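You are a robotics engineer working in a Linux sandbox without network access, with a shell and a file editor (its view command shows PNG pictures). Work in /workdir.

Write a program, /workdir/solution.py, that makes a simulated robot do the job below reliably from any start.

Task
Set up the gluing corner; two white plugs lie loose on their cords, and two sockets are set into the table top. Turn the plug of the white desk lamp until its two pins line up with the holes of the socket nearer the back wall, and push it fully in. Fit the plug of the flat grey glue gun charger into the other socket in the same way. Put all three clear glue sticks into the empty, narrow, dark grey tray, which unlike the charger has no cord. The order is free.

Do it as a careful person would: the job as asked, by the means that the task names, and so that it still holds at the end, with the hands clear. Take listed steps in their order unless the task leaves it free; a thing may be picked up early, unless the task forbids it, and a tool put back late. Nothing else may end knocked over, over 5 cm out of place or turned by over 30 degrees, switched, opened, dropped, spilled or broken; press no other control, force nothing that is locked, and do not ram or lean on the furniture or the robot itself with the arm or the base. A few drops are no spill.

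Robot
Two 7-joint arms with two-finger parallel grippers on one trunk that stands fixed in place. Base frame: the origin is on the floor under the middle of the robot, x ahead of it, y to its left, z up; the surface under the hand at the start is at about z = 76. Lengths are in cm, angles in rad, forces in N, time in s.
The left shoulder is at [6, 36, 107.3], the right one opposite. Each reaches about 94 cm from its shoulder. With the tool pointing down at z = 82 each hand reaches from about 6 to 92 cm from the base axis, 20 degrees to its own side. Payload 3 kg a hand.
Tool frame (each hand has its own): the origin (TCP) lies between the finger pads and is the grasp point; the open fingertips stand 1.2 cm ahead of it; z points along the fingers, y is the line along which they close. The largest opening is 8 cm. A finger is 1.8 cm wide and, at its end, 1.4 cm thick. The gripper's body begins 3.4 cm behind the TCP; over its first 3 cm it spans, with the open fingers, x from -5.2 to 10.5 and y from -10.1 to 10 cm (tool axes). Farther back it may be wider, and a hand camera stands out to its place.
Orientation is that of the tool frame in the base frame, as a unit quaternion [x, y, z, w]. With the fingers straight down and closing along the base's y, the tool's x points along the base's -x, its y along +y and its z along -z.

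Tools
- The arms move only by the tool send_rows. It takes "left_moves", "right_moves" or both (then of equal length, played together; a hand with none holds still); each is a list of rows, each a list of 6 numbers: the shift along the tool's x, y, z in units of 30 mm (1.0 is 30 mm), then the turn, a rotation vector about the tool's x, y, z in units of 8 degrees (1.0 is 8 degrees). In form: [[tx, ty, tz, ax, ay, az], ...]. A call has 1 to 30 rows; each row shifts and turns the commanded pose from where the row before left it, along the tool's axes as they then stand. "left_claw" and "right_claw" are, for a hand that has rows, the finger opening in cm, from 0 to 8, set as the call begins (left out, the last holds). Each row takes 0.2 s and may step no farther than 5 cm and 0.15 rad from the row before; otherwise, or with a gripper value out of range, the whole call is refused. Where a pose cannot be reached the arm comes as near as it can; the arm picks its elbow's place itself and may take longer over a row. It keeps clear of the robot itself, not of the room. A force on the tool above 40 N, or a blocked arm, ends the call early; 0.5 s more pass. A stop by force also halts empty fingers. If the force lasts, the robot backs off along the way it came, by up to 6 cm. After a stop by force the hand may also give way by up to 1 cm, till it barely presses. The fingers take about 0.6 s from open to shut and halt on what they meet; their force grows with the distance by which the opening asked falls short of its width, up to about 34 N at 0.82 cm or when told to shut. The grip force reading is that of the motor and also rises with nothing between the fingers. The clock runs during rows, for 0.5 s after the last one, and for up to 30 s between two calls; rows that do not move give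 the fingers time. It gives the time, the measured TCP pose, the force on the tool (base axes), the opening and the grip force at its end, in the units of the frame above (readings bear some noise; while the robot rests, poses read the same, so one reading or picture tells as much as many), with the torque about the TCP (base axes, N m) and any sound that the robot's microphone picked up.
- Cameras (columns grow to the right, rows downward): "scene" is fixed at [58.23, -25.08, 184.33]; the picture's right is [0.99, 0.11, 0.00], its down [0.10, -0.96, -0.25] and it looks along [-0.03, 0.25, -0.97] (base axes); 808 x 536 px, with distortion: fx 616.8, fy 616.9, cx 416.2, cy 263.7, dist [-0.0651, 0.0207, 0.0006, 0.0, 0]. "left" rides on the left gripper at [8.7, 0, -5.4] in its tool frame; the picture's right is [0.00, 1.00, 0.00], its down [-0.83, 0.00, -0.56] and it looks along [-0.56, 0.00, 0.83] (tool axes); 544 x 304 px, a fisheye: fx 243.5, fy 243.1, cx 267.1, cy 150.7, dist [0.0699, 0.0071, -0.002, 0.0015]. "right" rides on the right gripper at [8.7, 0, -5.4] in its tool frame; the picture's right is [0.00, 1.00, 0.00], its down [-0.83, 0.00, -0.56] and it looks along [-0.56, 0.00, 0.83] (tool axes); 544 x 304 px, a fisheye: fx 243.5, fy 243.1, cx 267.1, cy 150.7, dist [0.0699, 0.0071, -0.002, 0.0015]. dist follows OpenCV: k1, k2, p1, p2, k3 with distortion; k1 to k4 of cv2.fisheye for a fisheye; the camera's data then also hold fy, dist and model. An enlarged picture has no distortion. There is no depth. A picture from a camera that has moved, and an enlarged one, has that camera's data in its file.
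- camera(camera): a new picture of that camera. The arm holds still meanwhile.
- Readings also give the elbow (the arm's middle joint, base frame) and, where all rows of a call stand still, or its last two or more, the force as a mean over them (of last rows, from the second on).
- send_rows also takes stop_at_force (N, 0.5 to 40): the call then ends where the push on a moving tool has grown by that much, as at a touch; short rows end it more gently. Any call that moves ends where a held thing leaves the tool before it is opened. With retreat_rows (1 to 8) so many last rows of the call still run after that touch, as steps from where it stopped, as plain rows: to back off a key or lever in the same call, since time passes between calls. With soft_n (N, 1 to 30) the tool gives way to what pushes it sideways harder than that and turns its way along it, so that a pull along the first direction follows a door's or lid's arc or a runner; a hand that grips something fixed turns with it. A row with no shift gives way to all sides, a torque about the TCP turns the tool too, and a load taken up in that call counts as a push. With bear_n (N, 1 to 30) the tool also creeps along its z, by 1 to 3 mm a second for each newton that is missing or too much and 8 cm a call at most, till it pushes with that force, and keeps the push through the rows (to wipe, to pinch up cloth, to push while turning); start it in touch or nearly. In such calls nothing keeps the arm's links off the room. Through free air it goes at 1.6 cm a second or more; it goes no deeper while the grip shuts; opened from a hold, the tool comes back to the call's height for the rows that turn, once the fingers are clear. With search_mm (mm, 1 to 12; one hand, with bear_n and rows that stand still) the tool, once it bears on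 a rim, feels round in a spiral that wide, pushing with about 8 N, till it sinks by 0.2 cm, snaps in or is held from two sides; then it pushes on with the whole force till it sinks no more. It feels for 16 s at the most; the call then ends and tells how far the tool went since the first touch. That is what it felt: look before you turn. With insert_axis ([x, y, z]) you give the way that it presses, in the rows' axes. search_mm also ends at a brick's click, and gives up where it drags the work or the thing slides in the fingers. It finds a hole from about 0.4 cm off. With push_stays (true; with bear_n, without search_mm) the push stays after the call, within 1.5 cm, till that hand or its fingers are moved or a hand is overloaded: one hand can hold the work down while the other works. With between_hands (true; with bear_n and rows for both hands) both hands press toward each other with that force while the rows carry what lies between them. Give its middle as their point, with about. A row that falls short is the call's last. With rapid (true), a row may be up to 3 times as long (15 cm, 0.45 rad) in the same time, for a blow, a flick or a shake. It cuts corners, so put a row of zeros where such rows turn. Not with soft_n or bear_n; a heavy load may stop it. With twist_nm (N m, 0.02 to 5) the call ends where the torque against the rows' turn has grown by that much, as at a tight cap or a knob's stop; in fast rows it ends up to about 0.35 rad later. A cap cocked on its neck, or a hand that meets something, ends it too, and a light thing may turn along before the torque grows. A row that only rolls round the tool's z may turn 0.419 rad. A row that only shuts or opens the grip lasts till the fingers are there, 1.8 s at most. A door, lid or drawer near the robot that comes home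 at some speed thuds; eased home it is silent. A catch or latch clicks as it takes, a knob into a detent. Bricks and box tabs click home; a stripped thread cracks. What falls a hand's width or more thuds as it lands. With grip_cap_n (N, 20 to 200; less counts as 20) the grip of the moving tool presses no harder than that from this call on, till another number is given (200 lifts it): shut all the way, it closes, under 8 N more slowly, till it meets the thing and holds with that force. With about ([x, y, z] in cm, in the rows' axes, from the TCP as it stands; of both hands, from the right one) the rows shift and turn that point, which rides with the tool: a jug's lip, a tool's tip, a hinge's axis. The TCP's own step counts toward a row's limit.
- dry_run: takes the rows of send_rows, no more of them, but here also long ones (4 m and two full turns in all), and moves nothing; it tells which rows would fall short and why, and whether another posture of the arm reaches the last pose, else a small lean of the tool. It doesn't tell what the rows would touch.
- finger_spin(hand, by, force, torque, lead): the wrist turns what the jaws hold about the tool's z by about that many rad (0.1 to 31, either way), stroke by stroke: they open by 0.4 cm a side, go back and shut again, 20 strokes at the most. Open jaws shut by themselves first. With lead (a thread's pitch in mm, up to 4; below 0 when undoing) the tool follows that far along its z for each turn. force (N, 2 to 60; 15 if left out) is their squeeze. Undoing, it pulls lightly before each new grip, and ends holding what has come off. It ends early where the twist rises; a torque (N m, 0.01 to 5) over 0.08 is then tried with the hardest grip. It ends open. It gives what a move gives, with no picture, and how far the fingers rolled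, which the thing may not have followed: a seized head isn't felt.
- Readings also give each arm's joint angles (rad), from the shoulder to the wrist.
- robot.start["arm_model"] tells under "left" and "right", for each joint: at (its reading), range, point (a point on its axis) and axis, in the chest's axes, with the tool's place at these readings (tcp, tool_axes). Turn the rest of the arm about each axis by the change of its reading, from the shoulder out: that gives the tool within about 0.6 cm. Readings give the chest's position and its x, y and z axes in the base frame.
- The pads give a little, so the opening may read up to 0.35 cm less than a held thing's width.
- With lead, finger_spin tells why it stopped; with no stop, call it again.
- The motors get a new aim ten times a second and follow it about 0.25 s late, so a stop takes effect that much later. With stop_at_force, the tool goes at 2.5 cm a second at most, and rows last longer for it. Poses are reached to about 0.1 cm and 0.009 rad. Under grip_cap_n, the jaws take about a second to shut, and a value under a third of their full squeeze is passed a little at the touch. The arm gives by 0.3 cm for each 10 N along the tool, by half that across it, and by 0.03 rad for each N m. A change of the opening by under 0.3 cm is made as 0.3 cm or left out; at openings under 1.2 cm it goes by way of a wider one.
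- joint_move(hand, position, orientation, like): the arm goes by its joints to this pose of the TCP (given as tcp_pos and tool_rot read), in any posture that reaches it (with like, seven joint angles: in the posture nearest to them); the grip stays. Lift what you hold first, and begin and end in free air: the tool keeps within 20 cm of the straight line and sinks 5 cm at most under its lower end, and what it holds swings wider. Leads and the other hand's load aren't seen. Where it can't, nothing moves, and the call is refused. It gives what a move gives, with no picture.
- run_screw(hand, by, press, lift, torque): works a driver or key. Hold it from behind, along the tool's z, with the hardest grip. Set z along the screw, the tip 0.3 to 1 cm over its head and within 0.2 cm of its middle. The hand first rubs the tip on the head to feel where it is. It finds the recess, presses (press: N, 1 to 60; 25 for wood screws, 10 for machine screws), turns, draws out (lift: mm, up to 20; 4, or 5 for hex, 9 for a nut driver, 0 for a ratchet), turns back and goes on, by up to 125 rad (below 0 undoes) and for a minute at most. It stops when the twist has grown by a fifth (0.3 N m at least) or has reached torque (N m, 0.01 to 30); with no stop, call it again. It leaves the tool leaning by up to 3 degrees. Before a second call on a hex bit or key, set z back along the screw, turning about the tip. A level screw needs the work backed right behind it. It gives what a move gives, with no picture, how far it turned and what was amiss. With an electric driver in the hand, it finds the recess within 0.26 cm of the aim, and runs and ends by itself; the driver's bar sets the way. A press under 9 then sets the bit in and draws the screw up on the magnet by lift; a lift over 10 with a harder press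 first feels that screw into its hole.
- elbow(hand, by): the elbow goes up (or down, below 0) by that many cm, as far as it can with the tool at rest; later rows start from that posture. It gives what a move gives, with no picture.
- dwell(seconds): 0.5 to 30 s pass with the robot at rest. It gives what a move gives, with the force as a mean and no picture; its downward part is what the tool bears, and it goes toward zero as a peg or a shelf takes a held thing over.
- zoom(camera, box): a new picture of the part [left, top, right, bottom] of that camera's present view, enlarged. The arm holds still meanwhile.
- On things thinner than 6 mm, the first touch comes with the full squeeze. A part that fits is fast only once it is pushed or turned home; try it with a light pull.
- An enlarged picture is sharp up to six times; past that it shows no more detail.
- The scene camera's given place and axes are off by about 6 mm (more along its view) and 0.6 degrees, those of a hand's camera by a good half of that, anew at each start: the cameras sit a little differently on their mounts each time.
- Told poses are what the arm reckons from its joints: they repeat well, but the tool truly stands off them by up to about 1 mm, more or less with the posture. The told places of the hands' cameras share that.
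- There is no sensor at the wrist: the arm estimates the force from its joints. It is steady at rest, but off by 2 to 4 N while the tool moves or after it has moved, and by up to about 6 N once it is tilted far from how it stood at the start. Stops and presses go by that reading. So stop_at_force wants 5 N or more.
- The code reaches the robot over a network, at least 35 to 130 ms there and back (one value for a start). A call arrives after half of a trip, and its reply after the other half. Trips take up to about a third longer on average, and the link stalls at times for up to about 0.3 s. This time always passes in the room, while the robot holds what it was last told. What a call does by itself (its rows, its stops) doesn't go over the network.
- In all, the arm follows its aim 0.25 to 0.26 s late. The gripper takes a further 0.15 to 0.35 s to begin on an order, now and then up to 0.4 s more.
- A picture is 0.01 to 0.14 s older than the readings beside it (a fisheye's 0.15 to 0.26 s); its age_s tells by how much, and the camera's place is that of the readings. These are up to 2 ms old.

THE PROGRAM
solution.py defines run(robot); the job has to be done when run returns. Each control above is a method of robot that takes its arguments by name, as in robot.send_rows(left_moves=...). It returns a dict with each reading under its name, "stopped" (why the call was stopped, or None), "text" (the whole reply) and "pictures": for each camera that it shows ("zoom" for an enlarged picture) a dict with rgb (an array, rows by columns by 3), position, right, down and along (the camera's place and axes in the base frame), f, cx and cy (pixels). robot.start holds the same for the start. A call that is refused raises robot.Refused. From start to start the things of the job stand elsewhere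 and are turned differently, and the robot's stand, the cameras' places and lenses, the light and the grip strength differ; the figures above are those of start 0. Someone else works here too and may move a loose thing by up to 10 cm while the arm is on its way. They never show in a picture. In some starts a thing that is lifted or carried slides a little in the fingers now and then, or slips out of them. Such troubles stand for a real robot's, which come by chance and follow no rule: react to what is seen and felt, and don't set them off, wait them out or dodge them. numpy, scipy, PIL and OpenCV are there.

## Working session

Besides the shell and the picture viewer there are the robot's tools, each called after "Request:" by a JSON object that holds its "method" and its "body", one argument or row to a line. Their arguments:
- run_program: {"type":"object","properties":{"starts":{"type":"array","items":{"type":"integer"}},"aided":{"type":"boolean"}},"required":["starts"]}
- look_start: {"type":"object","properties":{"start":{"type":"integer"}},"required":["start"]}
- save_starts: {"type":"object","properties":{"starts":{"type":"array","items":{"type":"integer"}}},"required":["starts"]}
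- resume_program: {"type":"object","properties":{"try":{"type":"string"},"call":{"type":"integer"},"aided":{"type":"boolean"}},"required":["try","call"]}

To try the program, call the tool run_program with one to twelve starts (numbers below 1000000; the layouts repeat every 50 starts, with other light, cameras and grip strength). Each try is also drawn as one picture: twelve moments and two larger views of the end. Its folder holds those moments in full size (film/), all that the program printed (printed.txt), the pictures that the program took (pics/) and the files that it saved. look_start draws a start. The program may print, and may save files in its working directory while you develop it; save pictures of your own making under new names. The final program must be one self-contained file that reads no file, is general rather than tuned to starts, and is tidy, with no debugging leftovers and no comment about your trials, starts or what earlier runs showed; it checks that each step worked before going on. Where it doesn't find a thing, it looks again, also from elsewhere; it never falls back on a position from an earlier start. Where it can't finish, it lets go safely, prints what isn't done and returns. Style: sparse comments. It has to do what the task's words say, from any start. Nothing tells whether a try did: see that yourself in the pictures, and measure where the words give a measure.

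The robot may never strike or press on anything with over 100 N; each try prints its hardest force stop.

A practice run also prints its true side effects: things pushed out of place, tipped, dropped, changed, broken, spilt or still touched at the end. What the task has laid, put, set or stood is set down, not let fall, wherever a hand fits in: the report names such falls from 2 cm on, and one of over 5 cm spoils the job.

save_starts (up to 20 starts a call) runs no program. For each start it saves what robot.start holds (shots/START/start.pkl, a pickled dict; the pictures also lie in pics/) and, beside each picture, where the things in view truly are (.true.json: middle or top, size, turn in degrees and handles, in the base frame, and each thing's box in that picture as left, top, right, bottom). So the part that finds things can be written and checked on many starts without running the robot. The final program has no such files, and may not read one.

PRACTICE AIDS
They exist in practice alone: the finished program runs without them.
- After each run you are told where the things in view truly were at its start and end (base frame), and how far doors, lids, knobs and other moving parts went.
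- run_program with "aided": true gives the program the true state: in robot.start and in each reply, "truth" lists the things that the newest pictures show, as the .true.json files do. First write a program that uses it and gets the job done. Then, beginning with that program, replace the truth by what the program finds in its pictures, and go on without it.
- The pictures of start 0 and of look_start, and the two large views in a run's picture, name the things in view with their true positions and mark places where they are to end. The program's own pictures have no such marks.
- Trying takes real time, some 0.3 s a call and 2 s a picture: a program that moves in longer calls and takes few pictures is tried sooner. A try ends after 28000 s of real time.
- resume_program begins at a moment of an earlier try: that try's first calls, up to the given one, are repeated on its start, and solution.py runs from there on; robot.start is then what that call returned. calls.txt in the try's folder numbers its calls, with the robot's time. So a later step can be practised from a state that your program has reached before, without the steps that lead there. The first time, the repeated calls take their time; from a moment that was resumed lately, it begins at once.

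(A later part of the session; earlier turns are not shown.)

```bash
cd /workdir; sed -n 310,470p src/j_job.py
```

```text
    # -- plugs

    def plug_goals(self, endings, plug):
        """The ways for a plug into its socket: upright, a little aslant, or pivoted at the plate's edge first."""
        outward, across, _ = self.scene.table.frame.T
        goals = []
        for ending in endings:
            seat, cost, turn = ending.seat, ending.cost, ending.turn - wrap(plug.yaw - ending.start.yaw)

            def pitched(pitch, pins):
                frame = rot(-across * pitch) @ seat.frame
                return Pose(pins - frame @ PIN_ENDS, frame)

            edge = seat.centre - SEATED + self.scene.table.frame @ AT_EDGE
            goals += [Goal(pitched(pitch, seat.world(PIN_ENDS + short * UP)), cost + 20 * (abs(pitch) + short), turn, ending)
                      for pitch in (0, -0.09, 0.09) for short in (0, 0.6)]
            goals += [Goal(pitched(pitch, edge), cost + 5, turn, ending, facing)
                      for facing in (outward, -outward) for pitch in (0, 0.25, 0.5)]
        return goals

    def handier_goals(self, arm, blocks, name, endings, plug):
        """Places near a plug where it can be grasped squarely even after its cord has sprung back, or else nearer ones."""
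        scene, cord, frame = self.scene, self.scene.cord(name), righted(plug, np.pi).frame
        shifts = [np.zeros(3)] + [far * heading(way) for far in (3, 6, 9, 12) for way in np.arange(8) * np.pi / 4]
        moves = np.array([shift + turn * UP for shift in shifts for turn in np.radians(np.arange(-90, 91, 30))
                          if scene.vacant(blocks, plug.centre + shift, 3.0)])
        if not len(moves):
            return []

        def standing(move, frame):
            return Pose(np.r_[plug.centre[:2] + move[:2], TABLE_Z + rest_height(frame)], yawed(move[2]) @ frame)

        def cost_from(move):
            pose = standing(move, frame)
            return pairings(arm, blocks, PLUG, pose, self.plug_goals(endings, pose))[2].min(initial=np.inf)

        trail = cord.carry(moves)
        lasting = cord.ends(cord.relax(trail[-1], FRICTION["plug"], cord.friction))[:, 0] - cord.ends(cord.rest)[:, 0]
        efforts = norm(moves * [0.3, 0.3, 1]) + scene.upset(name, cord, trail) + 8 + 3 * self.fetches[name]
        efforts += 0.1 * (norm(plug.centre + moves - scene.sockets[name].centre) - 12)
        efforts += [4 * (name == "lamp") * scene.drag(name, standing(move, frame)) for move in moves]
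        out = (plug.centre - arm.chain.shoulder)[:2]
        gains = norm(out) - np.maximum(norm(out + lasting[:, :2]), EASY_REACH)
        costs = {k: efforts[k] + 24 - 1.5 * gains[k] for k in np.argsort(efforts - 1.5 * gains)[:8] if gains[k] > 1.5}
        handy = ((k, cost_from(lasting[k])) for k in np.argsort(efforts))
        for k, cost in itertools.islice(((k, cost) for k, cost in handy if cost < BLOCKED), 24):
            costs[k] = efforts[k] + (cost + min(cost_from(moves[k]), cost + 16)) / 2
        frames = [frame] + [righted(plug, most).frame for most in (0, 0.5, 0.8, 1.1) if most + 0.15 < abs(roll_of(plug))]
        return [Goal(standing(moves[k], frame), cost + 12 * abs(frame[2, 0]), moves[k, 2])
                for k, cost in costs.items() for frame in frames]

    def plan_plug(self, blocks, name, endings, plug):
        arms = self.rig.arms[:1]
        skews = np.radians([0, -11, 11, -22, 22])
        plan = plan_move(arms, blocks, self.handlings[name], plug, self.plug_goals(endings, plug), skews)
        if plan and plan.cost < 22:
            return plan
        goals = self.handier_goals(arms[0], blocks, name, endings, plug)
        handling = PLUG_FALLEN if abs(roll_of(plug)) > 0.45 else PLUG_CORNERS
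        return goals and plan_move(arms, blocks, handling, plug, goals, limit=plan.cost if plan else BLOCKED) or plan

    def pull_cord(self, path, blocks, goals_for, heights):
        """Pinches a cord somewhere along a path, at the first of these heights where it runs, and pulls it to a goal."""
        arm, best = self.rig.arms[0], None
        for k in range(1, len(path) - 1):
            bit = Pose(path[k] + 1.5 * UP, yawed(bearing(path[k + 1] - path[k - 1])))
            goals = goals_for(k * CORD_STEP, bit)
            plan = goals and plan_move([arm], blocks, CORD, bit, goals, limit=best.cost if best else BLOCKED)
            if plan:
                best, tool = plan, bit.carrying(plan.grasp)
        if not best:
            raise Setback("the cord cannot be reached")
        note("tug", self.scene.table.local(tool.centre), self.scene.table.local(best.goal.centre), best.cost, np.degrees(tool.tilt), np.degrees(best.goal.turn))  # dbg
        self.travel(arm, tool.raised(HOVER), CORD.opening)
        for height in heights:
            arm.grip(CORD.opening)
            arm.go(tool.centre + height * UP, pace=0.4, stop_at_force=10)
            arm.grip(0)
            arm.camera.picture(); note("pinch", height, arm.gap)  # dbg
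            if arm.gap > 0.2:
                goal, way = plan_carry(arm, blocks, CORD, best.grasp, [best.goal])
                if goal:
                    arm.follow(way, pace=0.4, stop_at_force=12)
                arm.go(np.r_[arm.pose.centre[:2], CORD_Z + 0.5], pace=0.4, stop_at_force=10)
                arm.camera.picture(); note("tugged", arm.gap)  # dbg
                break
        arm.grip(CORD.release)
        arm.withdraw()
        arm.camera.picture()  # dbg

    def draw_nearer(self, name, blocks):
        """Draws a plug that the fingers cannot take nearer by its cord."""
        scene = self.scene
        path, outlet = scene.cords[name], scene.outlet(name)
        out = (scene.plugs[name].centre - self.rig.arms[0].chain.shoulder) * [1, 1, 0]
        shifts = [far * heading(way) for far in (4, 7, 10) for way in np.arange(16) * np.pi / 8]

        def goals_for(along, bit):
            slack = len(path) * CORD_STEP - along - 1.5
            return [Goal(Pose(bit.centre + shift, bit.frame), 12 + 0.4 * along + norm(out + shift) - norm(out), 0.0)
                    for shift in shifts if norm(out + shift) < norm(out) - 2
                    and scene.vacant(blocks, bit.centre + shift, 1.5)
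                    and (outlet is None or norm(bit.centre + shift - outlet) < slack)]

        self.pull_cord(path[:-11], blocks, goals_for, (2.5, 0.8, -0.8))

    def free_cord(self, name, seat):
        """Draws a cord out from under its plug and lays it behind the plate, whose edge then holds it back."""
        path = self.scene.caught_strand(name, seat, self.survey())[:12]
        self.scene.plugs[name] = seat.raised(0.6)
        self.scene.jams.append((seat, self.scene.devices.get(name, seat).centre))
        bend, way = seat.world([0, -5, 0]), seat.frame @ unit([np.sign(seat.local(path[0])[0]), -0.35, 0])
        note("strand", seat.local(path[::3])[:, :2])  # dbg
        if not self.scene.on_table(bend + CORD_LENGTH[name] * way, 0):
            raise Setback("the plug stands on its cord")

        def goals_for(along, bit):
            pivot = np.r_[bend[:2], bit.centre[2]]
            length, turn = norm(bit.centre - pivot), wrap(bearing(way) - bit.yaw)
            via = np.r_[(pivot + length * unit(way + unit(bit.centre - pivot)))[:2], 0, 0]
            return [Goal(Pose(pivot + length * way, yawed(share * turn) @ bit.frame), along + 2 - 2 * share,
                         share * turn, via=via) for share in (0, 0.5, 1)]

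        self.pull_cord(path, self.scene.blocks("charger"), goals_for, (-0.2, -1.0))

    def connect(self, name):
        """Takes a plug to its socket and pushes it home, or else to a place from where that can be done."""
        scene, socket, own = self.scene, self.scene.sockets[name], [name + " plug"]
        if name == "charger" and scene.charger_gap(socket.centre) < 5:
            own.append("charger")
        blocks, endings = scene.blocks(*own), scene.endings(name, self.rig.arms[0].chain.shoulder)
        take = functools.partial(self.take, choose=functools.partial(self.plan_plug, blocks, name, endings),
                                 look=self.look_at_plug, without=own)
        plan = take(righted(scene.plugs[name])) or take(self.inspect(scene.plugs[name]))
        load = self.load
        self.fetches[name] += not (plan and plan.goal.ending)
        if not plan:
            return self.draw_nearer(name, blocks)
        try:
            if plan.goal.ending:
                plan.grasp.score += 2
                self.plug_in(name, endings)
            else:
                load.lift()
                self.set_down([plan.goal])
        except Setback:
            if self.load and norm((load.origin.centre - load.arm.chain.shoulder)[:2]) > EASY_REACH + 5:
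                self.put_back(self.handier_goals(load.arm, blocks, name, endings, load.origin))
            raise
        finally:
            scene.moved(name, load.pose if self.load else load.left_at)

    def plug_in(self, name, endings):
        arm, load, socket = self.load.arm, self.load, self.scene.sockets[name]
        self.look_at_held_plug()
        if norm(load.held.centre) > 2.2:
            raise Setback("the fingers hold the plug too near its edge")
        load.lift()
        self.look_at_held_plug()
        for _ in range(6):
            goal, path = load.route(self.plug_goals(endings, load.pose))
```

```bash
cd /workdir; cat src/i_scene.py
```

```text
# ---------------------------------------------------------------- the scene

PLUGS = ("lamp", "charger")
OTHER = dict(zip(PLUGS, PLUGS[::-1]))
CABINET_Z = TABLE_Z + 12


class Survey(list):
    """Pictures from one camera, to which a closer one is added where they show a place badly."""

    def __init__(self, camera, views):
        super().__init__(views)
        self.camera = camera

    def showing(self, point, radius, detail=0.1):
        def margin(view):
            px = view.project(point)
            return min(np.minimum(px, view.size - px).min() * view.pixel(point), radius)
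        view = max(self, key=lambda view: margin(view) - 20 * view.pixel(point))
        if margin(view) < min(radius, margin(self[0]) - 1) or view.pixel(point) > detail:
            if margin(self[0]) > 0 and self.camera:
                view = self.camera.zoom(point, radius)
                self.append(view)
        return view


def flat_gap(pose, half, points):
    """Level distance of points from a thing's footprint."""
    return box_distance(((points - pose.centre) @ yawed(pose.yaw))[..., :2], half[:2])


Ending = collections.namedtuple("Ending", "seat cost start turn via")


def apart(thing, others):
    return all(norm((thing.centre - other.centre)[:2]) > 2.5 for other in others)


def lead(name, device, view):
    """Where a cord is seen to leave its device, and which way."""
    outlet = device.world(OUTLET[name])
    return view.at_height(outlet, CORD_Z), outlet - device.centre


def snag(seat, lines):
    """The cost of cords that run close by a seated plug or under it, the more the farther forward."""
    x, y, _ = np.moveaxis(seat.local(lines), -1, 0)
    forward = np.minimum(y, 5 - y) + 2.3 - 4 * np.maximum(np.abs(x) - PLUG_HALF[0], 0)
    return 20 * np.clip(1 - flat_gap(seat, PLUG_HALF, lines).min(1) / 2, 0, 1) ** 2 + 3 * forward.max(1, initial=0)


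def best_of(things, least):
    return max((thing for thing in things if thing.score > least), key=lambda thing: thing.score, default=None)


class Scene:
    """What is known of the table: its frame lies at the far socket, x toward the wall."""

    def __init__(self, table):
        self.place(table)
        self.tray = None
        self.devices, self.plugs, self.cords, self.sticks = {}, {}, {}, []
        self.homes, self.mirages, self.jams = {}, [], []
        self.unlit, self.told_apart = None, False

    def place(self, table):
        self.table = table
        self.sockets = {"lamp": table, "charger": Pose(table.world([-SOCKET_SPACING, 0, 0]), table.frame)}

    def seated(self, name):
        return name in self.homes and self.plugs.get(name) is self.homes[name]

    def moved(self, name, plug):
        """Notes where a hand left a plug; the light charger follows its cord and has to be found anew."""
        self.plugs[name] = self.homes.get(name, plug)
        if name == "charger":
            self.devices.pop(name, None)

    def area(self):
        """Points spread over the part of the table where the work lies."""
        u, v = np.meshgrid(np.arange(-76, 9, 2.0), np.arange(-12, 63, 2.0))
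        return self.table.world(np.stack([u, v, 0 * u], -1)[(u < -24) | (v < 35)])

    def on_table(self, points, margin):
        u, v, _ = np.moveaxis(self.table.local(points), -1, 0)
        return (u > -72 - margin) & (u < 7.5 + margin) & (v > -8 - margin) & ((u < -22) | (v < 35))

    def outlet(self, name):
        return self.devices[name].world(OUTLET[name]) if name in self.devices else None

    def charger_gap(self, points):
        return flat_gap(self.devices["charger"], CHARGER_HALF, points).min() if "charger" in self.devices else np.inf

    def cord_gap(self, name, points, stages=1):
        """Level distance of points from a cord and its plug, taken at so many stages of the way to the socket."""
        if name not in self.plugs:
            return np.full(points.shape[:-1], np.inf)
        line = np.concatenate([np.linspace(self.plugs[name].centre, self.sockets[name].centre, stages), self.cords[name]])
        return cKDTree(line[:, :2]).query(points[..., :2])[0]

    def tangled(self, name):
        return self.cord_gap(OTHER[name], np.array([self.plugs[name].centre, *self.cords[name]])).min() < 1

    def blocks(self, *without):
        table = self.table
        blocks = [Block(table, (8.5, -100, -5), (30, 100, 100)),
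                  Block(table, (-37, -100, -50), (10, -14.5, 12)),
                  Block(table, (-9, -50, 0), (9, -19, 40)),
                  Block(table, (-16, 37, -1), (8, 75, 13)),
                  Block(table, (-59.4, 59, -1), (-53.7, 72, 12.2)),
                  Block(table, (-58.4, 55.6, 6.5), (-54.7, 60, 12.2), 1.5)]
        blocks += [Block(socket, (-4.2, -4.2, -1), (4.2, 4.2, 0)) for socket in self.sockets.values()]
        if "lamp" in self.devices:
            lamp = self.devices["lamp"]
            blocks += [Block(lamp, (-8, -8, 0), (8, 8, 3.0), 8), Block(lamp, (-1.6, -1.6, 0), (1.6, 1.6, 42), 1.6),
                       Block(lamp, (-3, -32, 33), (12, 3, 45))]
        if "charger" in self.devices and "charger" not in without:
            blocks.append(Block(self.devices["charger"], -CHARGER_HALF, CHARGER_HALF + [0, 0, 0.3]))
        if self.tray and "tray" not in without:
            blocks.append(Block(self.tray, -TRAY_HALF, TRAY_HALF))
        return blocks + [Block(plug, (-1.8, -2.8, -3), PLUG_HALF, 0.5) for name, plug in self.plugs.items()
                         if name + " plug" not in without]

    def floor(self, points):
        """The height of what a plug would stand on at these places."""
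        plates = np.min([flat_gap(socket, PLATE_HALF, points) for socket in self.sockets.values()], 0)
        return np.where(plates < 0, PLATE_Z, TABLE_Z)

    def doubt(self, thing):
        """How often a closer look has shown nothing at this thing's place."""
        return sum(norm((thing.centre - place)[:2]) < 2.5 for place in self.mirages)

    def vacant(self, blocks, point, radius):
        point = np.r_[point[:2], TABLE_Z + 0.5]
        return self.on_table(point, -radius) and min(block.distance(point) for block in blocks) > radius

    def read_boxes(self, views):
        """Finds the tray and the charger; one that is hidden now keeps its last place."""
        top = table_view(views, self.table, TABLE_Z + 1, 0.2)
        trays, chargers = [], []
        for box in box_candidates(top, self.on_table(top.grid(), 2))[:4]:
            view = views.showing(box.centre, 8)
            trays.append(fit_tray(view, box, (1, 1)))
            chargers.append(fit_charger(view, box))
            trays[-1].score += box.score + 0.5 * box.dark - 1.5 * max(chargers[-1].score - 0.4, 0)
            chargers[-1].score += box.score
        note("boxes", [t.score for t in trays], [c.score for c in chargers])  # dbg
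        self.tray = best_of(trays, 1.3) or self.tray
        charger = best_of([box for box in chargers if not self.tray or norm(box.centre - self.tray.centre) > 6], 0.95)
        if charger:
            self.devices["charger"] = charger

    def read_lamp(self, views):
        lamps = []
        for floor, across in ((TABLE_Z, (-14, 45)), (CABINET_Z, (-45, -10))):
            lamps += lamp_candidates(table_view(views, self.table, floor + 2, 0.2, (-50, 9), across))
        note("lamps", [(self.table.local(l.centre).round(1).tolist(), round(np.degrees(bearing(self.table.frame.T @ l.frame[:, 0]))), l.score) for l in lamps])  # dbg
        lamp, known = best_of(lamps, 0.62), self.devices.get("lamp")
        if lamp and not (known and norm(lamp.centre - known.centre) < 0.5):
            self.devices["lamp"] = lamp

    def glow(self, view):
        """How much brighter the table has become under the lamp's head; not a number if that is out of sight."""
        u, v = np.meshgrid(np.arange(-70, 8, 2.0), np.arange(-8, 90, 2.0))
        points = self.table.world(np.stack([u, v, 0 * u], -1))
        points = points[view.shows(points)]
        share = (1 + (norm(points - self.devices["lamp"].world([5, -25, 0])) / 35) ** 2) ** -2
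        change = sample(view.log_grey(2) - self.unlit.log_grey(2), view.project(points))
        near, far = share >= np.percentile(share, 88), share <= np.median(share)
        expected, seen = (np.median(values[near]) - np.median(values[far]) for values in (share, change))
        return seen / expected if expected > 0.08 else np.nan

    def read_light(self, view):
        """The lamp shines once its plug is in a socket, which shows whether the first plug was rightly named."""
        self.unlit = self.unlit or view
        if len(self.homes) != 1 or self.told_apart or "lamp" not in self.devices:
            return
        glow, self.told_apart = self.glow(view), True
        note("glow", glow)  # dbg
        loose = "lamp" not in self.plugs or norm((self.plugs["lamp"].centre - self.table.centre)[:2]) > 2
        if glow < 0.08 if "lamp" in self.homes else glow > 0.25 and loose:
            note("SETBACK swapped")  # dbg
            self.plugs = {OTHER[name]: plug for name, plug in self.plugs.items()}
            self.homes.clear()

    def plugs_in(self, views):
        """What looks like a plug in these pictures; a seated one is given its seat's pose."""
        for name, socket in self.sockets.items():
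            if name in self.homes and views[0].shows(socket.centre, 20):
                if fit_plugged(views.showing(socket.centre, 5), socket).score < 0.22:
                    del self.homes[name]
        found = list(self.homes.values())
        found += [plug for plug in self.plugs.values() if plug not in found and not views[0].shows(plug.centre)]
        top, fits = table_view(views, self.table, TABLE_Z + 3.3, 0.12, (-62, 9), (-14, 38)), []
        guesses = plug_candidates(top, self.on_table(top.grid(), 3))
        for guess in guesses + [Pose(plug.centre, plug.frame, 0.55) for plug in self.plugs.values()]:
            if apart(guess, found + [plug for plug in fits if plug.score > 0.75]):
                plug = fit_plug(views.showing(guess.centre, 4), guess.centre, 0.8, self)
                if plug.score > 0.25:
                    fits.append(Pose(plug.centre, plug.frame, plug.score + 0.5 * guess.score - 0.15 * self.doubt(plug)))
        for plug in sorted(fits, key=lambda plug: -plug.score):
            if apart(plug, found) and (len(found) < 2 or plug.score > found[1].score - 0.15):
                found.append(plug)
        return found

    def tracer(self, views, plugs, taken=()):
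        """A function that follows cords through these pictures, shunning the points that another cord has taken."""
        top = table_view(views, self.table, CORD_Z, 0.08, (-66, 9), (-14, 40))
        grid, maps = top.grid(), cord_maps(top)
        covered = ~(self.on_table(grid, -0.5) & top.seen)
        if "charger" in self.devices:
            covered |= flat_gap(self.devices["charger"], CHARGER_HALF, grid) < 0.4
        for plug in plugs:
            covered |= flat_gap(plug, PLUG_HALF, views[0].at_height(grid, plug.centre[2])) < 0.6
        if len(taken):
            maps[:, cKDTree(taken).query(grid, distance_upper_bound=1)[0] < 0.4] *= 0.2
        return functools.partial(trace_cord, top, maps, covered)

    def caught_strand(self, name, plug, views):
        """The part of a cord that comes out from under its own plug."""
        rim, ways = rectangle(PLUG_HALF + 0.5, 0.3)
        front = rim[:, 1] > -PLUG_HALF[1]
        steps = self.tracer(views, [plug])(plug.world(rim[front]), ways[front] @ plug.frame.T, 15)
        return cord_to(steps, self.outlet(name), 8, 15)[1]

    def cord_path(self, name, steps, view):
        outlet, length = self.outlet(name), CORD_LENGTH[name]
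        if outlet is None:
            return -10.0, np.zeros((0, 3))
        return cord_to(steps, view.at_height(outlet, CORD_Z), length - 1.5, length)

    def read_plugs(self, views):
        """Finds the plugs and tells them apart by following their cords."""
        found = self.plugs_in(views)
        trace = self.tracer(views, found)
        if "charger" in self.devices:
            ways = [self.devices["charger"].carrying(Pose([0, 0, 0], yawed(turn))) for turn in (0, np.pi)]
            front, back = (trace(*lead("charger", way, views[0]), 4)[-1][2].max() for way in ways)
            self.devices["charger"] = ways[int(back > front + 1.5)]
        options = {name: [(-21.0, None, None)] for name in PLUGS}
        for plug in found:
            steps = trace(plug.world(SLEEVE_END), -plug.frame[:, 1], 25)
            for name in PLUGS:
                score, path = self.cord_path(name, steps, views[0])
                score = max(score, -15) + 35 * (min(plug.score, 0.9) - 0.82) - 5 * max(self.drag(name, plug) - 5, 0)
                if plug is self.homes.get(name):
                    score = 100.0
                elif name in self.plugs:
                    strayed = norm((plug.centre - self.plugs[name].centre)[:2])
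                    score += (20 if self.told_apart else 5) * max(1 - strayed / 10, 0) / (1 + self.doubt(plug))
                options[name].append((score, plug, path))
        note("plugs", [(self.table.local(p.centre)[:2].round().tolist(), round(p.score, 2), round(a[0], 1), round(b[0], 1), len(a[2]) / 2, len(b[2]) / 2) for p, a, b in zip(found, options["lamp"][1:], options["charger"][1:])])  # dbg
        pair = max((pair for pair in itertools.product(*options.values())
                    if pair[0][1] is None or pair[0][1] is not pair[1][1]), key=lambda pair: pair[0][0] + pair[1][0])
        self.plugs, self.cords = {}, {}
        for (_, plug, path), name in sorted(zip(pair, PLUGS), key=lambda choice: -choice[0][0]):
            if plug and self.cords:
                steps = self.tracer(views, found, *self.cords.values())(plug.world(SLEEVE_END), -plug.frame[:, 1], 25)
                _, path = self.cord_path(name, steps, views[0])
            if plug:
                self.plugs[name], self.cords[name] = plug, path

    def cord(self, name):
        """The model of a plug's cord; where its device is unknown, the cord is taken to run straight."""
        plug = self.plugs[name]
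        device = self.devices.get(name) or Pose(plug.world([0, -CORD_LENGTH[name] - 8, 0]), plug.frame @ yawed(np.pi / 2))
        return Cord(name, plug, self.cords[name], device, FRICTION[name] + 0.05 * self.tangled(name))

    def upset(self, name, cord, trail):
        """The cost of where a cord drags or pushes its device on these ways."""
        joints = cord.joints(trail)
        device = joints[:, :, -1]
        moved = norm(device - device[0]).max(0)
        if name not in self.devices or name == "lamp":
            return (name in self.devices) * 3 * np.maximum(moved - 0.5, 0)
        discs = device[:, :, None] + (joints[:, :, -2] - device)[:, :, None] * np.array([[-0.45], [0], [0.45]])
        sink = lambda gaps, room: np.maximum(room - gaps.min(-1), 0)
        cost = 0.12 * moved
        for block in self.blocks(name, name + " plug"):
            depth = sink(block.distance(discs), CHARGER_HALF[1])
            cost += 2.5 * (depth.max(0) - depth[0])
        inset = self.table.local(device)[..., 1] + 8
        for room, weight in ((11, 1.2), (6, 6.0)):
            cost += weight * np.maximum(min(inset[0, 0], room) - inset.min(0), 0)
        crept = cord.joints(cord.relax(trail[-1], cord.HELD, 0.3 * cord.friction))[:, -1]
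        cost += 2.5 * np.clip(-self.table.local(crept)[:, 1], 0, 12)
        wanted = [(self.sockets[name].centre, 2.5)]
        if not self.seated("lamp") and "lamp" in self.plugs:
            swept = sink(norm((joints[:, :, -8:-1] - self.plugs["lamp"].centre)[..., :2]), 4.5)
            cost += 4 * (swept.max(0) - swept[0])
            wanted += [(self.sockets["lamp"].centre, 2.5), (self.plugs["lamp"].centre, 1.0)]
            wanted += [(point, 0.15) for point in self.cords["lamp"][::6]]
        return cost + sum(weight * sink(norm((discs[-1] - place)[..., :2]), 8) for place, weight in wanted)

    def clutter(self, name, cord, trail, seat):
        """The cost of where a cord comes to lie on these ways to a seat."""
        joints, other = cord.joints(trail[-1]), OTHER[name]
        line = np.concatenate(np.linspace(joints[:, 2:-2], joints[:, 3:-1], 3, endpoint=False), 1)
        costs = 1.5 * cord.strain(trail[-1]) + snag(seat, line) + 8 * np.maximum(np.abs(cord.winding(trail)) - 2.8, 0)
        for jammed, device in self.jams:
            if norm(jammed.world(SLEEVE_END) - seat.world(SLEEVE_END)) < 3:
                costs += 25 * np.clip(1.2 - norm((joints[:, -1] - device)[:, :2]) / 15, 0.2, 1)
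        if self.seated(other):
            return costs + 15 * (self.tangled(name) and seat.local(self.sockets[other].centre)[1] > 0)
        costs += 3 * np.clip(1 - flat_gap(self.sockets[other], PLUG_HALF, line).min(1) / 2, 0, 1) ** 2
        return costs + 15 * np.clip(1 - self.cord_gap(other, line, 20).min(1) / 4, 0, 1)

    def hops(self, name, cord, trail):
        """The extra height that takes the charger's cord over the lamp's plug, where it has to pass that."""
        if name == "lamp" or "lamp" not in self.plugs:
            return np.zeros(trail.shape[1])
        gaps = norm((cord.joints(trail) - self.plugs["lamp"].centre)[..., :2]).min(2)
        return 7.5 * self.tangled(name) * (gaps.min(0) < np.minimum(gaps[0] - 1, 2))

    def endings(self, name, shoulder):
        """The ways to seat a plug, straight or by a detour, rated by where its cord and its device come to lie."""
        plug, socket, cord = self.plugs[name], self.sockets[name], self.cord(name)
        blocks, endings = self.blocks(name + " plug", "charger"), []
        places = [socket.world(far * heading(k * np.pi / 6)) for far in (7, 13, 19, 25, 32) for k in range(12)]
        places = [place for place in places if self.vacant(blocks, place, 3.5) and norm((place - shoulder)[:2]) < 81]
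        places.insert(0, (plug.centre + socket.centre) / 2)
        vias = [(x, y, ahead) for ahead in (0, -1, 1, -2, 2) for x, y, _ in places]
        vias = np.array(vias if name == "charger" else vias[:1])
        globals()["DEBUG"] = cord, [], []  # dbg
        for quarter in (np.pi / 2, -np.pi / 2):
            for way in goals_at(plug, Pose(socket.world(SEATED), socket.frame @ yawed(quarter))):
                legs = vias - [*plug.centre[:2], -way.turn / 2], [*socket.centre[:2], way.turn / 2] - vias
                trail = cord.carry(*legs)
                swing = np.ptp(np.broadcast_arrays(0, legs[0][:, 2], way.turn), axis=0)
                detour = sum(norm(leg[:, :2]) for leg in legs) - norm(sum(legs)[:, :2])
                costs = self.upset(name, cord, trail) + self.clutter(name, cord, trail, way) + np.abs(vias[:, 2])
                costs += 0.05 * swing ** 2 + 6 * np.maximum(swing - 3.5, 0) + 0.1 * detour + 2 * (detour > 0.01)
                courses = np.c_[np.r_[[DIRECT[:3]], vias[1:]], self.hops(name, cord, trail)]
                DEBUG[1].append(trail), DEBUG[2].append(costs)  # dbg
                note("ending", round(np.degrees(way.turn)), costs[0], costs.min(), self.table.local(vias[costs.argmin()])[:2], courses[costs.argmin(), 2:]) if costs.min() < 40 else 0  # dbg
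                endings += [Ending(Pose(way.centre, way.frame, 1.0), costs[k], plug, way.turn, courses[k])
                            for k in {0, costs[:len(places)].argmin(), costs.argmin()}]
        least = min(ending.cost for ending in endings)
        return [ending._replace(cost=ending.cost - least) for ending in endings if ending.cost < least + 35]

    def drag(self, name, plug):
        """How far the cord would have to drag its device for the plug to stand at this pose."""
        outlet = self.outlet(name)
        return 0.0 if outlet is None else max(norm(plug.world([0, -5.3, 0]) - outlet) + 2.5 - CORD_LENGTH[name], 0)

    def bare(self, points):
        """Where nothing known lies on the table."""
        free = self.on_table(points, 1.0)
        things = [(self.tray, TRAY_HALF), (self.devices.get("charger"), CHARGER_HALF)]
        things += [(plug, PLUG_HALF + 1) for plug in self.plugs.values()]
        things += [(socket, PLATE_HALF) for socket in self.sockets.values()]
        for thing, half in things:
            if thing:
                free &= flat_gap(thing, half, points) > 0.7
        if "lamp" in self.devices:
            free &= norm((points - self.devices["lamp"].centre)[..., :2]) > 9.5
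        cords = np.concatenate([np.zeros((1, 3)), *self.cords.values()])
        return free & (cKDTree(cords[:, :2]).query(points[..., :2], distance_upper_bound=2)[0] > 1.2)

    def sticks_in(self, top, views, count, known=()):
        """Likely sticks lying in a top view, the surest first."""
        sticks = []
        for guess in (*known, *stick_candidates(top, self.bare(top.grid()), np.radians(np.arange(0, 180, 2.5)), count)):
            stick = fit_stick(views.showing(guess.centre, 7), guess)
            line = stick.world(np.outer(np.arange(-4, 5), [1, 0, 0]))
            stick.score *= min(guess.score / 0.55, 1) * min(self.bare(line).mean() + 0.35, 1) * 0.7 ** self.doubt(stick)
            if any(box and flat_gap(box, TRAY_HALF, line).max() < 2.4 for box in (self.tray, self.devices.get("charger"))):
                stick.score *= 0.5
            sticks.append(stick)
        note("sticks", [(self.table.local(s.centre)[:2].round(1).tolist(), round(float(s.score), 2)) for s in sticks])  # dbg
        return sorted((stick for stick in sticks if stick.score > 0.45), key=lambda stick: -stick.score)

    def read_sticks(self, views, least):
        top = table_view(views, self.table, TABLE_Z + STICK_RADIUS, 0.1, (-76, -24), (-12, 64))
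        self.sticks = [stick for stick in self.sticks_in(top, views, 8) if stick.score > least]
```

```bash
cd /workdir; cat src/f_cord.py src/g_robot.py
```

```text
# ---------------------------------------------------------------- cords

CORD_LENGTH = {"lamp": 21.5, "charger": 19.5}
CORD_STEP, CORD_Z = 0.5, TABLE_Z + 1
CORD_TURNS = 32
OUTLET = {"lamp": np.array([0.5, 8.0, 0.6]), "charger": np.array([5.9, 0, -0.4])}
FRICTION = {"plug": 0.01, "lamp": 0.6, "charger": 0.03}
FOLD = np.array([[0, -5, 0], [0, -1, 0]])


def cord_maps(top):
    """For each direction, how much each place looks like a white cord running that way."""
    reach = int(0.9 / top.step)
    y, x = np.mgrid[-reach:reach + 1, -reach:reach + 1] * top.step
    maps = []
    for angle in np.arange(CORD_TURNS // 2) * 2 * np.pi / CORD_TURNS:
        along, across = x * np.cos(angle) + y * np.sin(angle), y * np.cos(angle) - x * np.sin(angle)
        bands = [np.exp(-0.5 * ((across - at) / width) ** 2 - 0.5 * (along / 0.25) ** 2)
                 for at, width in ((0, 0.12), (-0.42, 0.08), (0.42, 0.08))]
        middle, left, right = (cv2.filter2D(top.grey, -1, band / band.sum()) for band in bands)
        maps.append(np.minimum(middle - left, middle - right))
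    white = np.clip((0.13 + np.median(top.blue) - top.blurred(0.15, top.blue)) / 0.06, 0, 1)
    maps = np.maximum(maps, 0)
    return white * np.tanh(maps / 0.08) * (maps / (maps.max(0) + 0.005)) ** 2


def trace_cord(top, maps, covered, starts, ways, length):
    """The likeliest paths of a cord from one of these points on, step by step; covered places count as neutral."""
    px, turn = top.pixels(np.atleast_2d(starts)), bearing(np.atleast_2d(ways)) - top.angle
    gain, steps = np.zeros(len(px)), []
    bends = np.array([-0.9, -0.6, -0.4, -0.2, 0, 0.2, 0.4, 0.6, 0.9, np.pi])
    cost = np.minimum(1.2 * bends ** 2 + 0.2 * np.abs(bends), 3.0)
    size = np.array(top.grey.shape[::-1])
    for _ in range(int(length / CORD_STEP)):
        parent = np.repeat(np.arange(len(px)), len(bends))
        turn = (turn[:, None] + bends).ravel()
        px = px[parent] + heading(turn)[:, :2] * CORD_STEP / top.step
        column, row = np.clip(np.rint(px).astype(int), 0, size - 1).T
        k = np.rint(turn / (2 * np.pi) * CORD_TURNS).astype(int) % CORD_TURNS
        look = maps[k % len(maps), row, column]
        look = np.where(covered[row, column], np.maximum(look, 0.35), look)
        gain = (gain[:, None] - cost).ravel() + 2 * (np.minimum(look, 0.6) - 0.6)
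        order = np.argsort(-gain)
        cell = (np.rint(px[order] * top.step / 0.25) @ [1, 1000] * CORD_TURNS + k[order]).astype(int)
        keep = order[np.sort(np.unique(cell, return_index=True)[1])[:6000]]
        px, turn, gain = px[keep], turn[keep], gain[keep]
        steps.append((top.world(px), turn + top.angle, gain, parent[keep]))
    return steps


def cord_to(steps, end, least, most):
    """The traced path of about this length that best ends at a point, if that is known, with its score."""
    options = []
    for n, (points, _, gain, _) in enumerate(steps):
        length = (n + 1) * CORD_STEP
        value = gain - 0.6 * max(least - length, 0) - 3 * max(length - most, 0)
        if end is not None:
            value -= 4 * np.maximum(norm((points - end)[:, :2]) - 0.8, 0)
        options.append((value.max(), n, value.argmax()))
    score, n, k = max(options)
    path = []
    for points, _, _, parent in steps[n::-1]:
        path.append(points[k])
        k = parent[k]
    return score, np.array(path[::-1])


class Cord:
    """A plug, its cord and its device as a level chain whose joints spring back to their present bends.

    A state is the plug's place and the bearings of the links. Length that is not seen lies folded under the plug."""

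    LINKS, HELD = 11, 30.0

    def __init__(self, name, plug, path, device, friction):
        points = np.concatenate([[plug.world(SLEEVE_END)], path[:-1], [device.world(OUTLET[name])]])[:, :2]
        if len(path) and len(path) * CORD_STEP < CORD_LENGTH[name] - 5:
            points = np.insert(points, 1, plug.centre[:2] + (FOLD @ yawed(plug.yaw).T)[:, :2], 0)
        free = points[np.flatnonzero(norm(points - plug.centre[:2]) < 2.6).max(initial=0):] - plug.centre[:2]
        self.wound = np.unwrap(np.r_[0, bearing(free) - bearing(-plug.frame[:, 1])])[-1]
        along = np.r_[0, np.cumsum(norm(np.diff(points, axis=0)))]
        points = np.stack([np.interp(np.linspace(0, along[-1], self.LINKS + 1), along, x) for x in points.T], 1)
        links = np.diff(np.concatenate([[plug.centre[:2]], points, [device.centre[:2]]]), axis=0)
        self.lengths, self.rest = norm(links), np.r_[plug.centre[:2], np.unwrap(bearing(links))][None]
        self.friction = friction
        ends = self.ends(self.rest)
        for growth in [max((CORD_LENGTH[name] - 1.5) / along[-1], 1) ** 0.125] * 8:
            self.lengths[1:-1] *= growth
            self.rest = self.settle(self.rest, ends, [self.HELD] * 2)

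    def joints(self, states):
        first = np.insert(states[..., None, :2], 2, TABLE_Z + 0.5, -1)
        return np.cumsum(np.concatenate([first, self.lengths[:, None] * heading(states[..., 2:])], -2), -2)

    def ends(self, states):
        return np.concatenate([self.joints(states)[:, [0, -1], :2], states[:, [2, -1], None]], 2)

    def winding(self, trail):
        """How far the cord runs round its plug in the end, counted from the sleeve."""
        joints = self.joints(trail)
        angles = np.unwrap(bearing(joints[:, :, -2] - joints[:, :, 0]), axis=0) - trail[:, :, 2]
        return self.wound + angles[-1] - angles[0]

    def strain(self, states):
        return norm(np.diff((states - self.rest)[:, 2:])) ** 2

    def settle(self, states, ends, frictions):
        """Lets the chain spring back as far as friction at its ends allows."""
        size, scale = states.shape[1], np.array([[1, 1, 1.5], [1, 1, 3.5]])
        bend = np.diff(np.eye(size)[2:], axis=0)
        spring, damping = bend.T @ bend, np.diag(0.3 * (np.arange(size) > 1))
        J = np.zeros((len(states), 2, 3, size))
        J[:, :, [0, 1], [0, 1]] = J[:, 0, 2, 2] = J[:, 1, 2, -1] = 1
        for _ in range(6):
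            error = (ends - self.ends(states)) * scale
            weight = np.sqrt(np.minimum(frictions / (norm(error) + 0.05), 10))[..., None]
            J[:, 1, :2, 2:] = inv(self.lengths[:, None] * heading(states[:, 2:] + np.pi / 2)[..., :2])
            A = (J * (scale * weight)[..., None]).reshape(-1, 6, size)
            pull = turned(inv(A), (error * weight).reshape(-1, 6)) - (states - self.rest) @ spring
            states = states + np.linalg.solve(inv(A) @ A + spring + damping, pull[..., None])[..., 0]
        return states

    def carry(self, *legs):
        """The states that the chain goes through while the plug is shifted and turned, leg by leg."""
        trail = [np.repeat(self.rest, len(legs[0]), 0)]
        plug = self.ends(trail[0])[:, 0]
        for move in np.repeat(legs, 20, 0) / 20:
            plug = plug + move
            ends = np.stack([plug, self.ends(trail[-1])[:, 1]], 1)
            trail.append(self.settle(trail[-1], ends, [self.HELD, self.friction]))
        return np.array(trail)

    def relax(self, states, *frictions):
        for _ in range(10):
            states = self.settle(states, self.ends(states), frictions)
        return states


# ---------------------------------------------------------------- the robot

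class Setback(Exception):
    """A step did not work out; the scene has to be looked at again."""

    weight = 1.0


class Slip(Setback):
    weight = 0.3


def waypoint(centre, frame):
    """A tool pose as six numbers: place, lean and azimuth."""
    swing, azimuth = swing_twist(frame)
    return np.concatenate([centre, swing[..., :2], azimuth[..., None]], -1)


def waypoint_frame(point):
    return from_swing_twist(point[..., 3:] * [1, 1, 0], point[..., 5])


def near_turn(point, other):
    """The same waypoint, its azimuth counted within half a turn of another's."""
    return np.r_[point[:5], other[5] + wrap(point[5] - other[5])]


def step_count(a, b, shift, turn):
    return int(np.ceil(max(norm((b - a)[..., :3]).max() / shift, norm((b - a)[..., 3:]).max() / turn)))


class Rig:
    """Passes calls on to the robot and keeps its latest readings."""

    def __init__(self, robot):
        self.robot, self.state = robot, dict(robot.start)
        self.arms = [Arm(self, "right"), Arm(self, "left")]
        self.overhead = Camera(self, "scene")

    def call(self, name, **arguments):
        try:
            reply = getattr(self.robot, name)(**arguments)
        except self.robot.Refused as refusal:
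            raise Setback(f"{name} was refused: {refusal}")
        if "clock" in reply:
            self.state = {key: value for key, value in self.state.items() if "mean" not in key}
            self.state.update(reply)
        note_call(name, arguments, reply)  # dbg
        return reply


class Camera:
    """Takes pictures and corrects them for the way the camera really sits."""

    def __init__(self, rig, name):
        self.rig, self.name = rig, name
        self.shift, self.turn = np.zeros(3), np.zeros(3)
        self.wide = View(rig.state["pictures"][name])

    def present(self):
        return self.wide.corrected(self.shift, self.turn)

    def picture(self):
        self.wide = View(self.rig.call("camera", camera=self.name)["pictures"][self.name])
        return self.present()

    def enlarge(self, low, high):
        size = self.wide.size
        extent = np.minimum(high - low, size)
        low = np.clip(low, 0, size - extent)
        box = [int(value) for value in (*low, *(low + extent))]
        reply = self.rig.call("zoom", camera=self.name, box=box)
        return View(reply["pictures"]["zoom"]).corrected(self.shift, self.turn)

    def zoom(self, point, radius):
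        view = self.present()
        middle = view.project(point)
        if not view.shows(point, -20):
            raise Setback(f"the {self.name} camera does not see the place")
        half = max(radius / norm(point - view.position) * view.focal[0] * 1.1, 45)
        half = half * np.array([1.5 if self.name == "scene" else 1, 1])
        return self.enlarge(middle - half, middle + half)

    def tiles(self, points, detail):
        """A plain picture, and enlarged ones that cover these points with pixels of about that size."""
        view = self.picture()
        px = view.project(points[view.shows(points, 0)])
        if not len(px):
            return [view]
        side = min(1, detail / view.pixel(points.mean(0))) * view.size
        low, high = px.min(0) - 4, px.max(0) + 4
        counts = np.ceil((high - low) / side).astype(int)
        side = (high - low) / counts
        corners = [low + side * at for at in np.ndindex(*counts)]
        return [view] + [self.enlarge(corner - 5, corner + side + 5) for corner in corners
                         if ((px > corner) & (px < corner + side)).all(1).any()]


class HandCamera(Camera):
    def __init__(self, arm):
        super().__init__(arm.rig, arm.name)
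        self.arm, self.calibrated = arm, False
        self.place, self.axes = arm.pose.local(self.wide.position), self.wide.axes @ arm.pose.frame

    def present(self):
        tool = self.arm.pose
        self.wide.position, self.wide.axes = tool.world(self.place), self.axes @ tool.frame.T
        return super().present()

    def calibrate(self):
        """Finds the camera's mounting error from the edges of the finger pads."""
        if self.calibrated:
            return
        tool, gap = self.arm.pose, self.arm.gap
        view = self.zoom(tool.centre, gap / 2 + 1.8)
        edge_map = EdgeMap(view, tool.centre, gap / 2 + 2.3)
        ends = np.concatenate([(PAD_EDGES + [0, gap / 2, 0]) * [1, side, 1] for side in (-1, 1)])
        share = np.linspace(0.1, 0.9, 6)[:, None, None]
        points = tool.world(ends[:, 0] + share * (ends[:, 1] - ends[:, 0])).reshape(-1, 3)
        tangents = np.tile(unit(ends[:, 1] - ends[:, 0]) @ tool.frame.T, (6, 1))

        def score(x, slack):
            shift, turn = x[:, None, :3] @ view.axes, rot(x[:, 3:] @ view.axes)
            seen_at = (points - view.position - shift) @ turn + view.position
            doubt = norm(x[:, :3] / 0.35) ** 2 + norm(x[:, 3:] / 0.005) ** 2
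            return edge_map.support(seen_at, tangents, slack).mean(1) - 0.002 * doubt

        x = np.zeros((5, 6))
        for slack, spread in ((0.2, 0.3), (0.08, 0.1), (0, 0.04)):
            x, values = climb(lambda x: score(x, slack), x, [spread] * 3 + [0.003] * 3, 9, 100)
        note("calibrate", self.name, x[0, :3], np.degrees(x[0, 3:]), values[0])  # dbg
        if values[0] > 0.4:
            self.shift, self.turn, self.calibrated = x[0, :3], x[0, 3:], True


class Arm:
    def __init__(self, rig, name):
        self.rig, self.name = rig, name
        self.side = 1 if name == "left" else -1
        self.chain = Chain(rig.state["arm_model"][name], np.array(rig.state["chest position"]))
        self.camera = HandCamera(self)
        self.first = {"position": self.reading("tcp_pos").tolist(), "orientation": self.reading("tool_rot").tolist(),
                      "like": self.joints.tolist()}

    def reading(self, key):
        return np.array(self.rig.state[f"{self.name}_{key}"], float)

    @property
    def pose(self):
        return Pose(self.reading("tcp_pos"), Rotation.from_quat(self.reading("tool_rot")).as_matrix())

    @property
    def point(self):
        return waypoint(self.pose.centre, self.pose.frame)

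    @property
    def joints(self):
        return self.reading("joint angles")

    @property
    def gap(self):
        return float(self.reading("finger_gap"))

    @property
    def force(self):
        return self.reading("mean force" if f"{self.name}_mean force" in self.rig.state else "ft_force")

    def send(self, rows, claw=None, **options):
        options[f"{self.name}_moves"] = np.asarray(rows, float).tolist()
        if claw is not None:
            options[f"{self.name}_claw"] = float(claw)
        return self.rig.call("send_rows", **options)

    def grip(self, claw):
        self.send(np.zeros((1, 6)), claw)

    def follow(self, path, claw=None, pace=1.0, **options):
        """Moves through waypoints, the first of which is the present pose; True if it got to the end."""
        points = [path[0]]
        for a, b in zip(path[:-1], path[1:]):
            if norm(b - a) > 1e-4:
                points += list(np.linspace(a, b, step_count(a, b, 4 * pace, 0.13 * pace) + 1)[1:])
        points = np.array(points + points[-1:] * (len(points) == 1))
        while len(points) > 1:
            frames = waypoint_frame(points[:31])
            rows = np.concatenate([turned(inv(frames[:-1]), np.diff(points[:31, :3], axis=0)) / 3,
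                                   np.degrees(rotvec(inv(frames[:-1]) @ frames[1:])) / 8], 1)
            reply = self.send(rows, claw, **options)
            if reply["stopped"]:
                return False
            short = re.search(r"out of reach.*?row (\d+)", reply["text"])
            points = points[max(int(short[1]), 1) if short else len(rows):].copy()
            if short:
                points[0] = near_turn(self.point, points[0])
                if step_count(points[0], points[min(1, len(points) - 1)], 4.9, 0.145) > 1:
                    return False
        return True

    def go(self, centre, frame=None, claw=None, pace=1.0, **options):
        """A short, straight move."""
        goal = waypoint(np.asarray(centre, float), self.pose.frame if frame is None else frame)
        return self.follow([self.point, near_turn(goal, self.point)], claw, pace, **options)

    def withdraw(self):
        self.go(self.pose.centre + 3 * UP, pace=0.5)
        self.go(self.pose.centre + (HOVER - 3) * UP, claw=8.0, pace=0.3)

    def nudge(self, shift, **options):
        """Shifts the commanded pose, which under load is not the measured one, and rests there."""
        count = int(norm(shift) / 0.3) + 1
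        row = np.r_[shift @ self.pose.frame / 3 / count, 0, 0, 0]
        return self.send([row] * count + [np.zeros(6)] * 2, **options)
```

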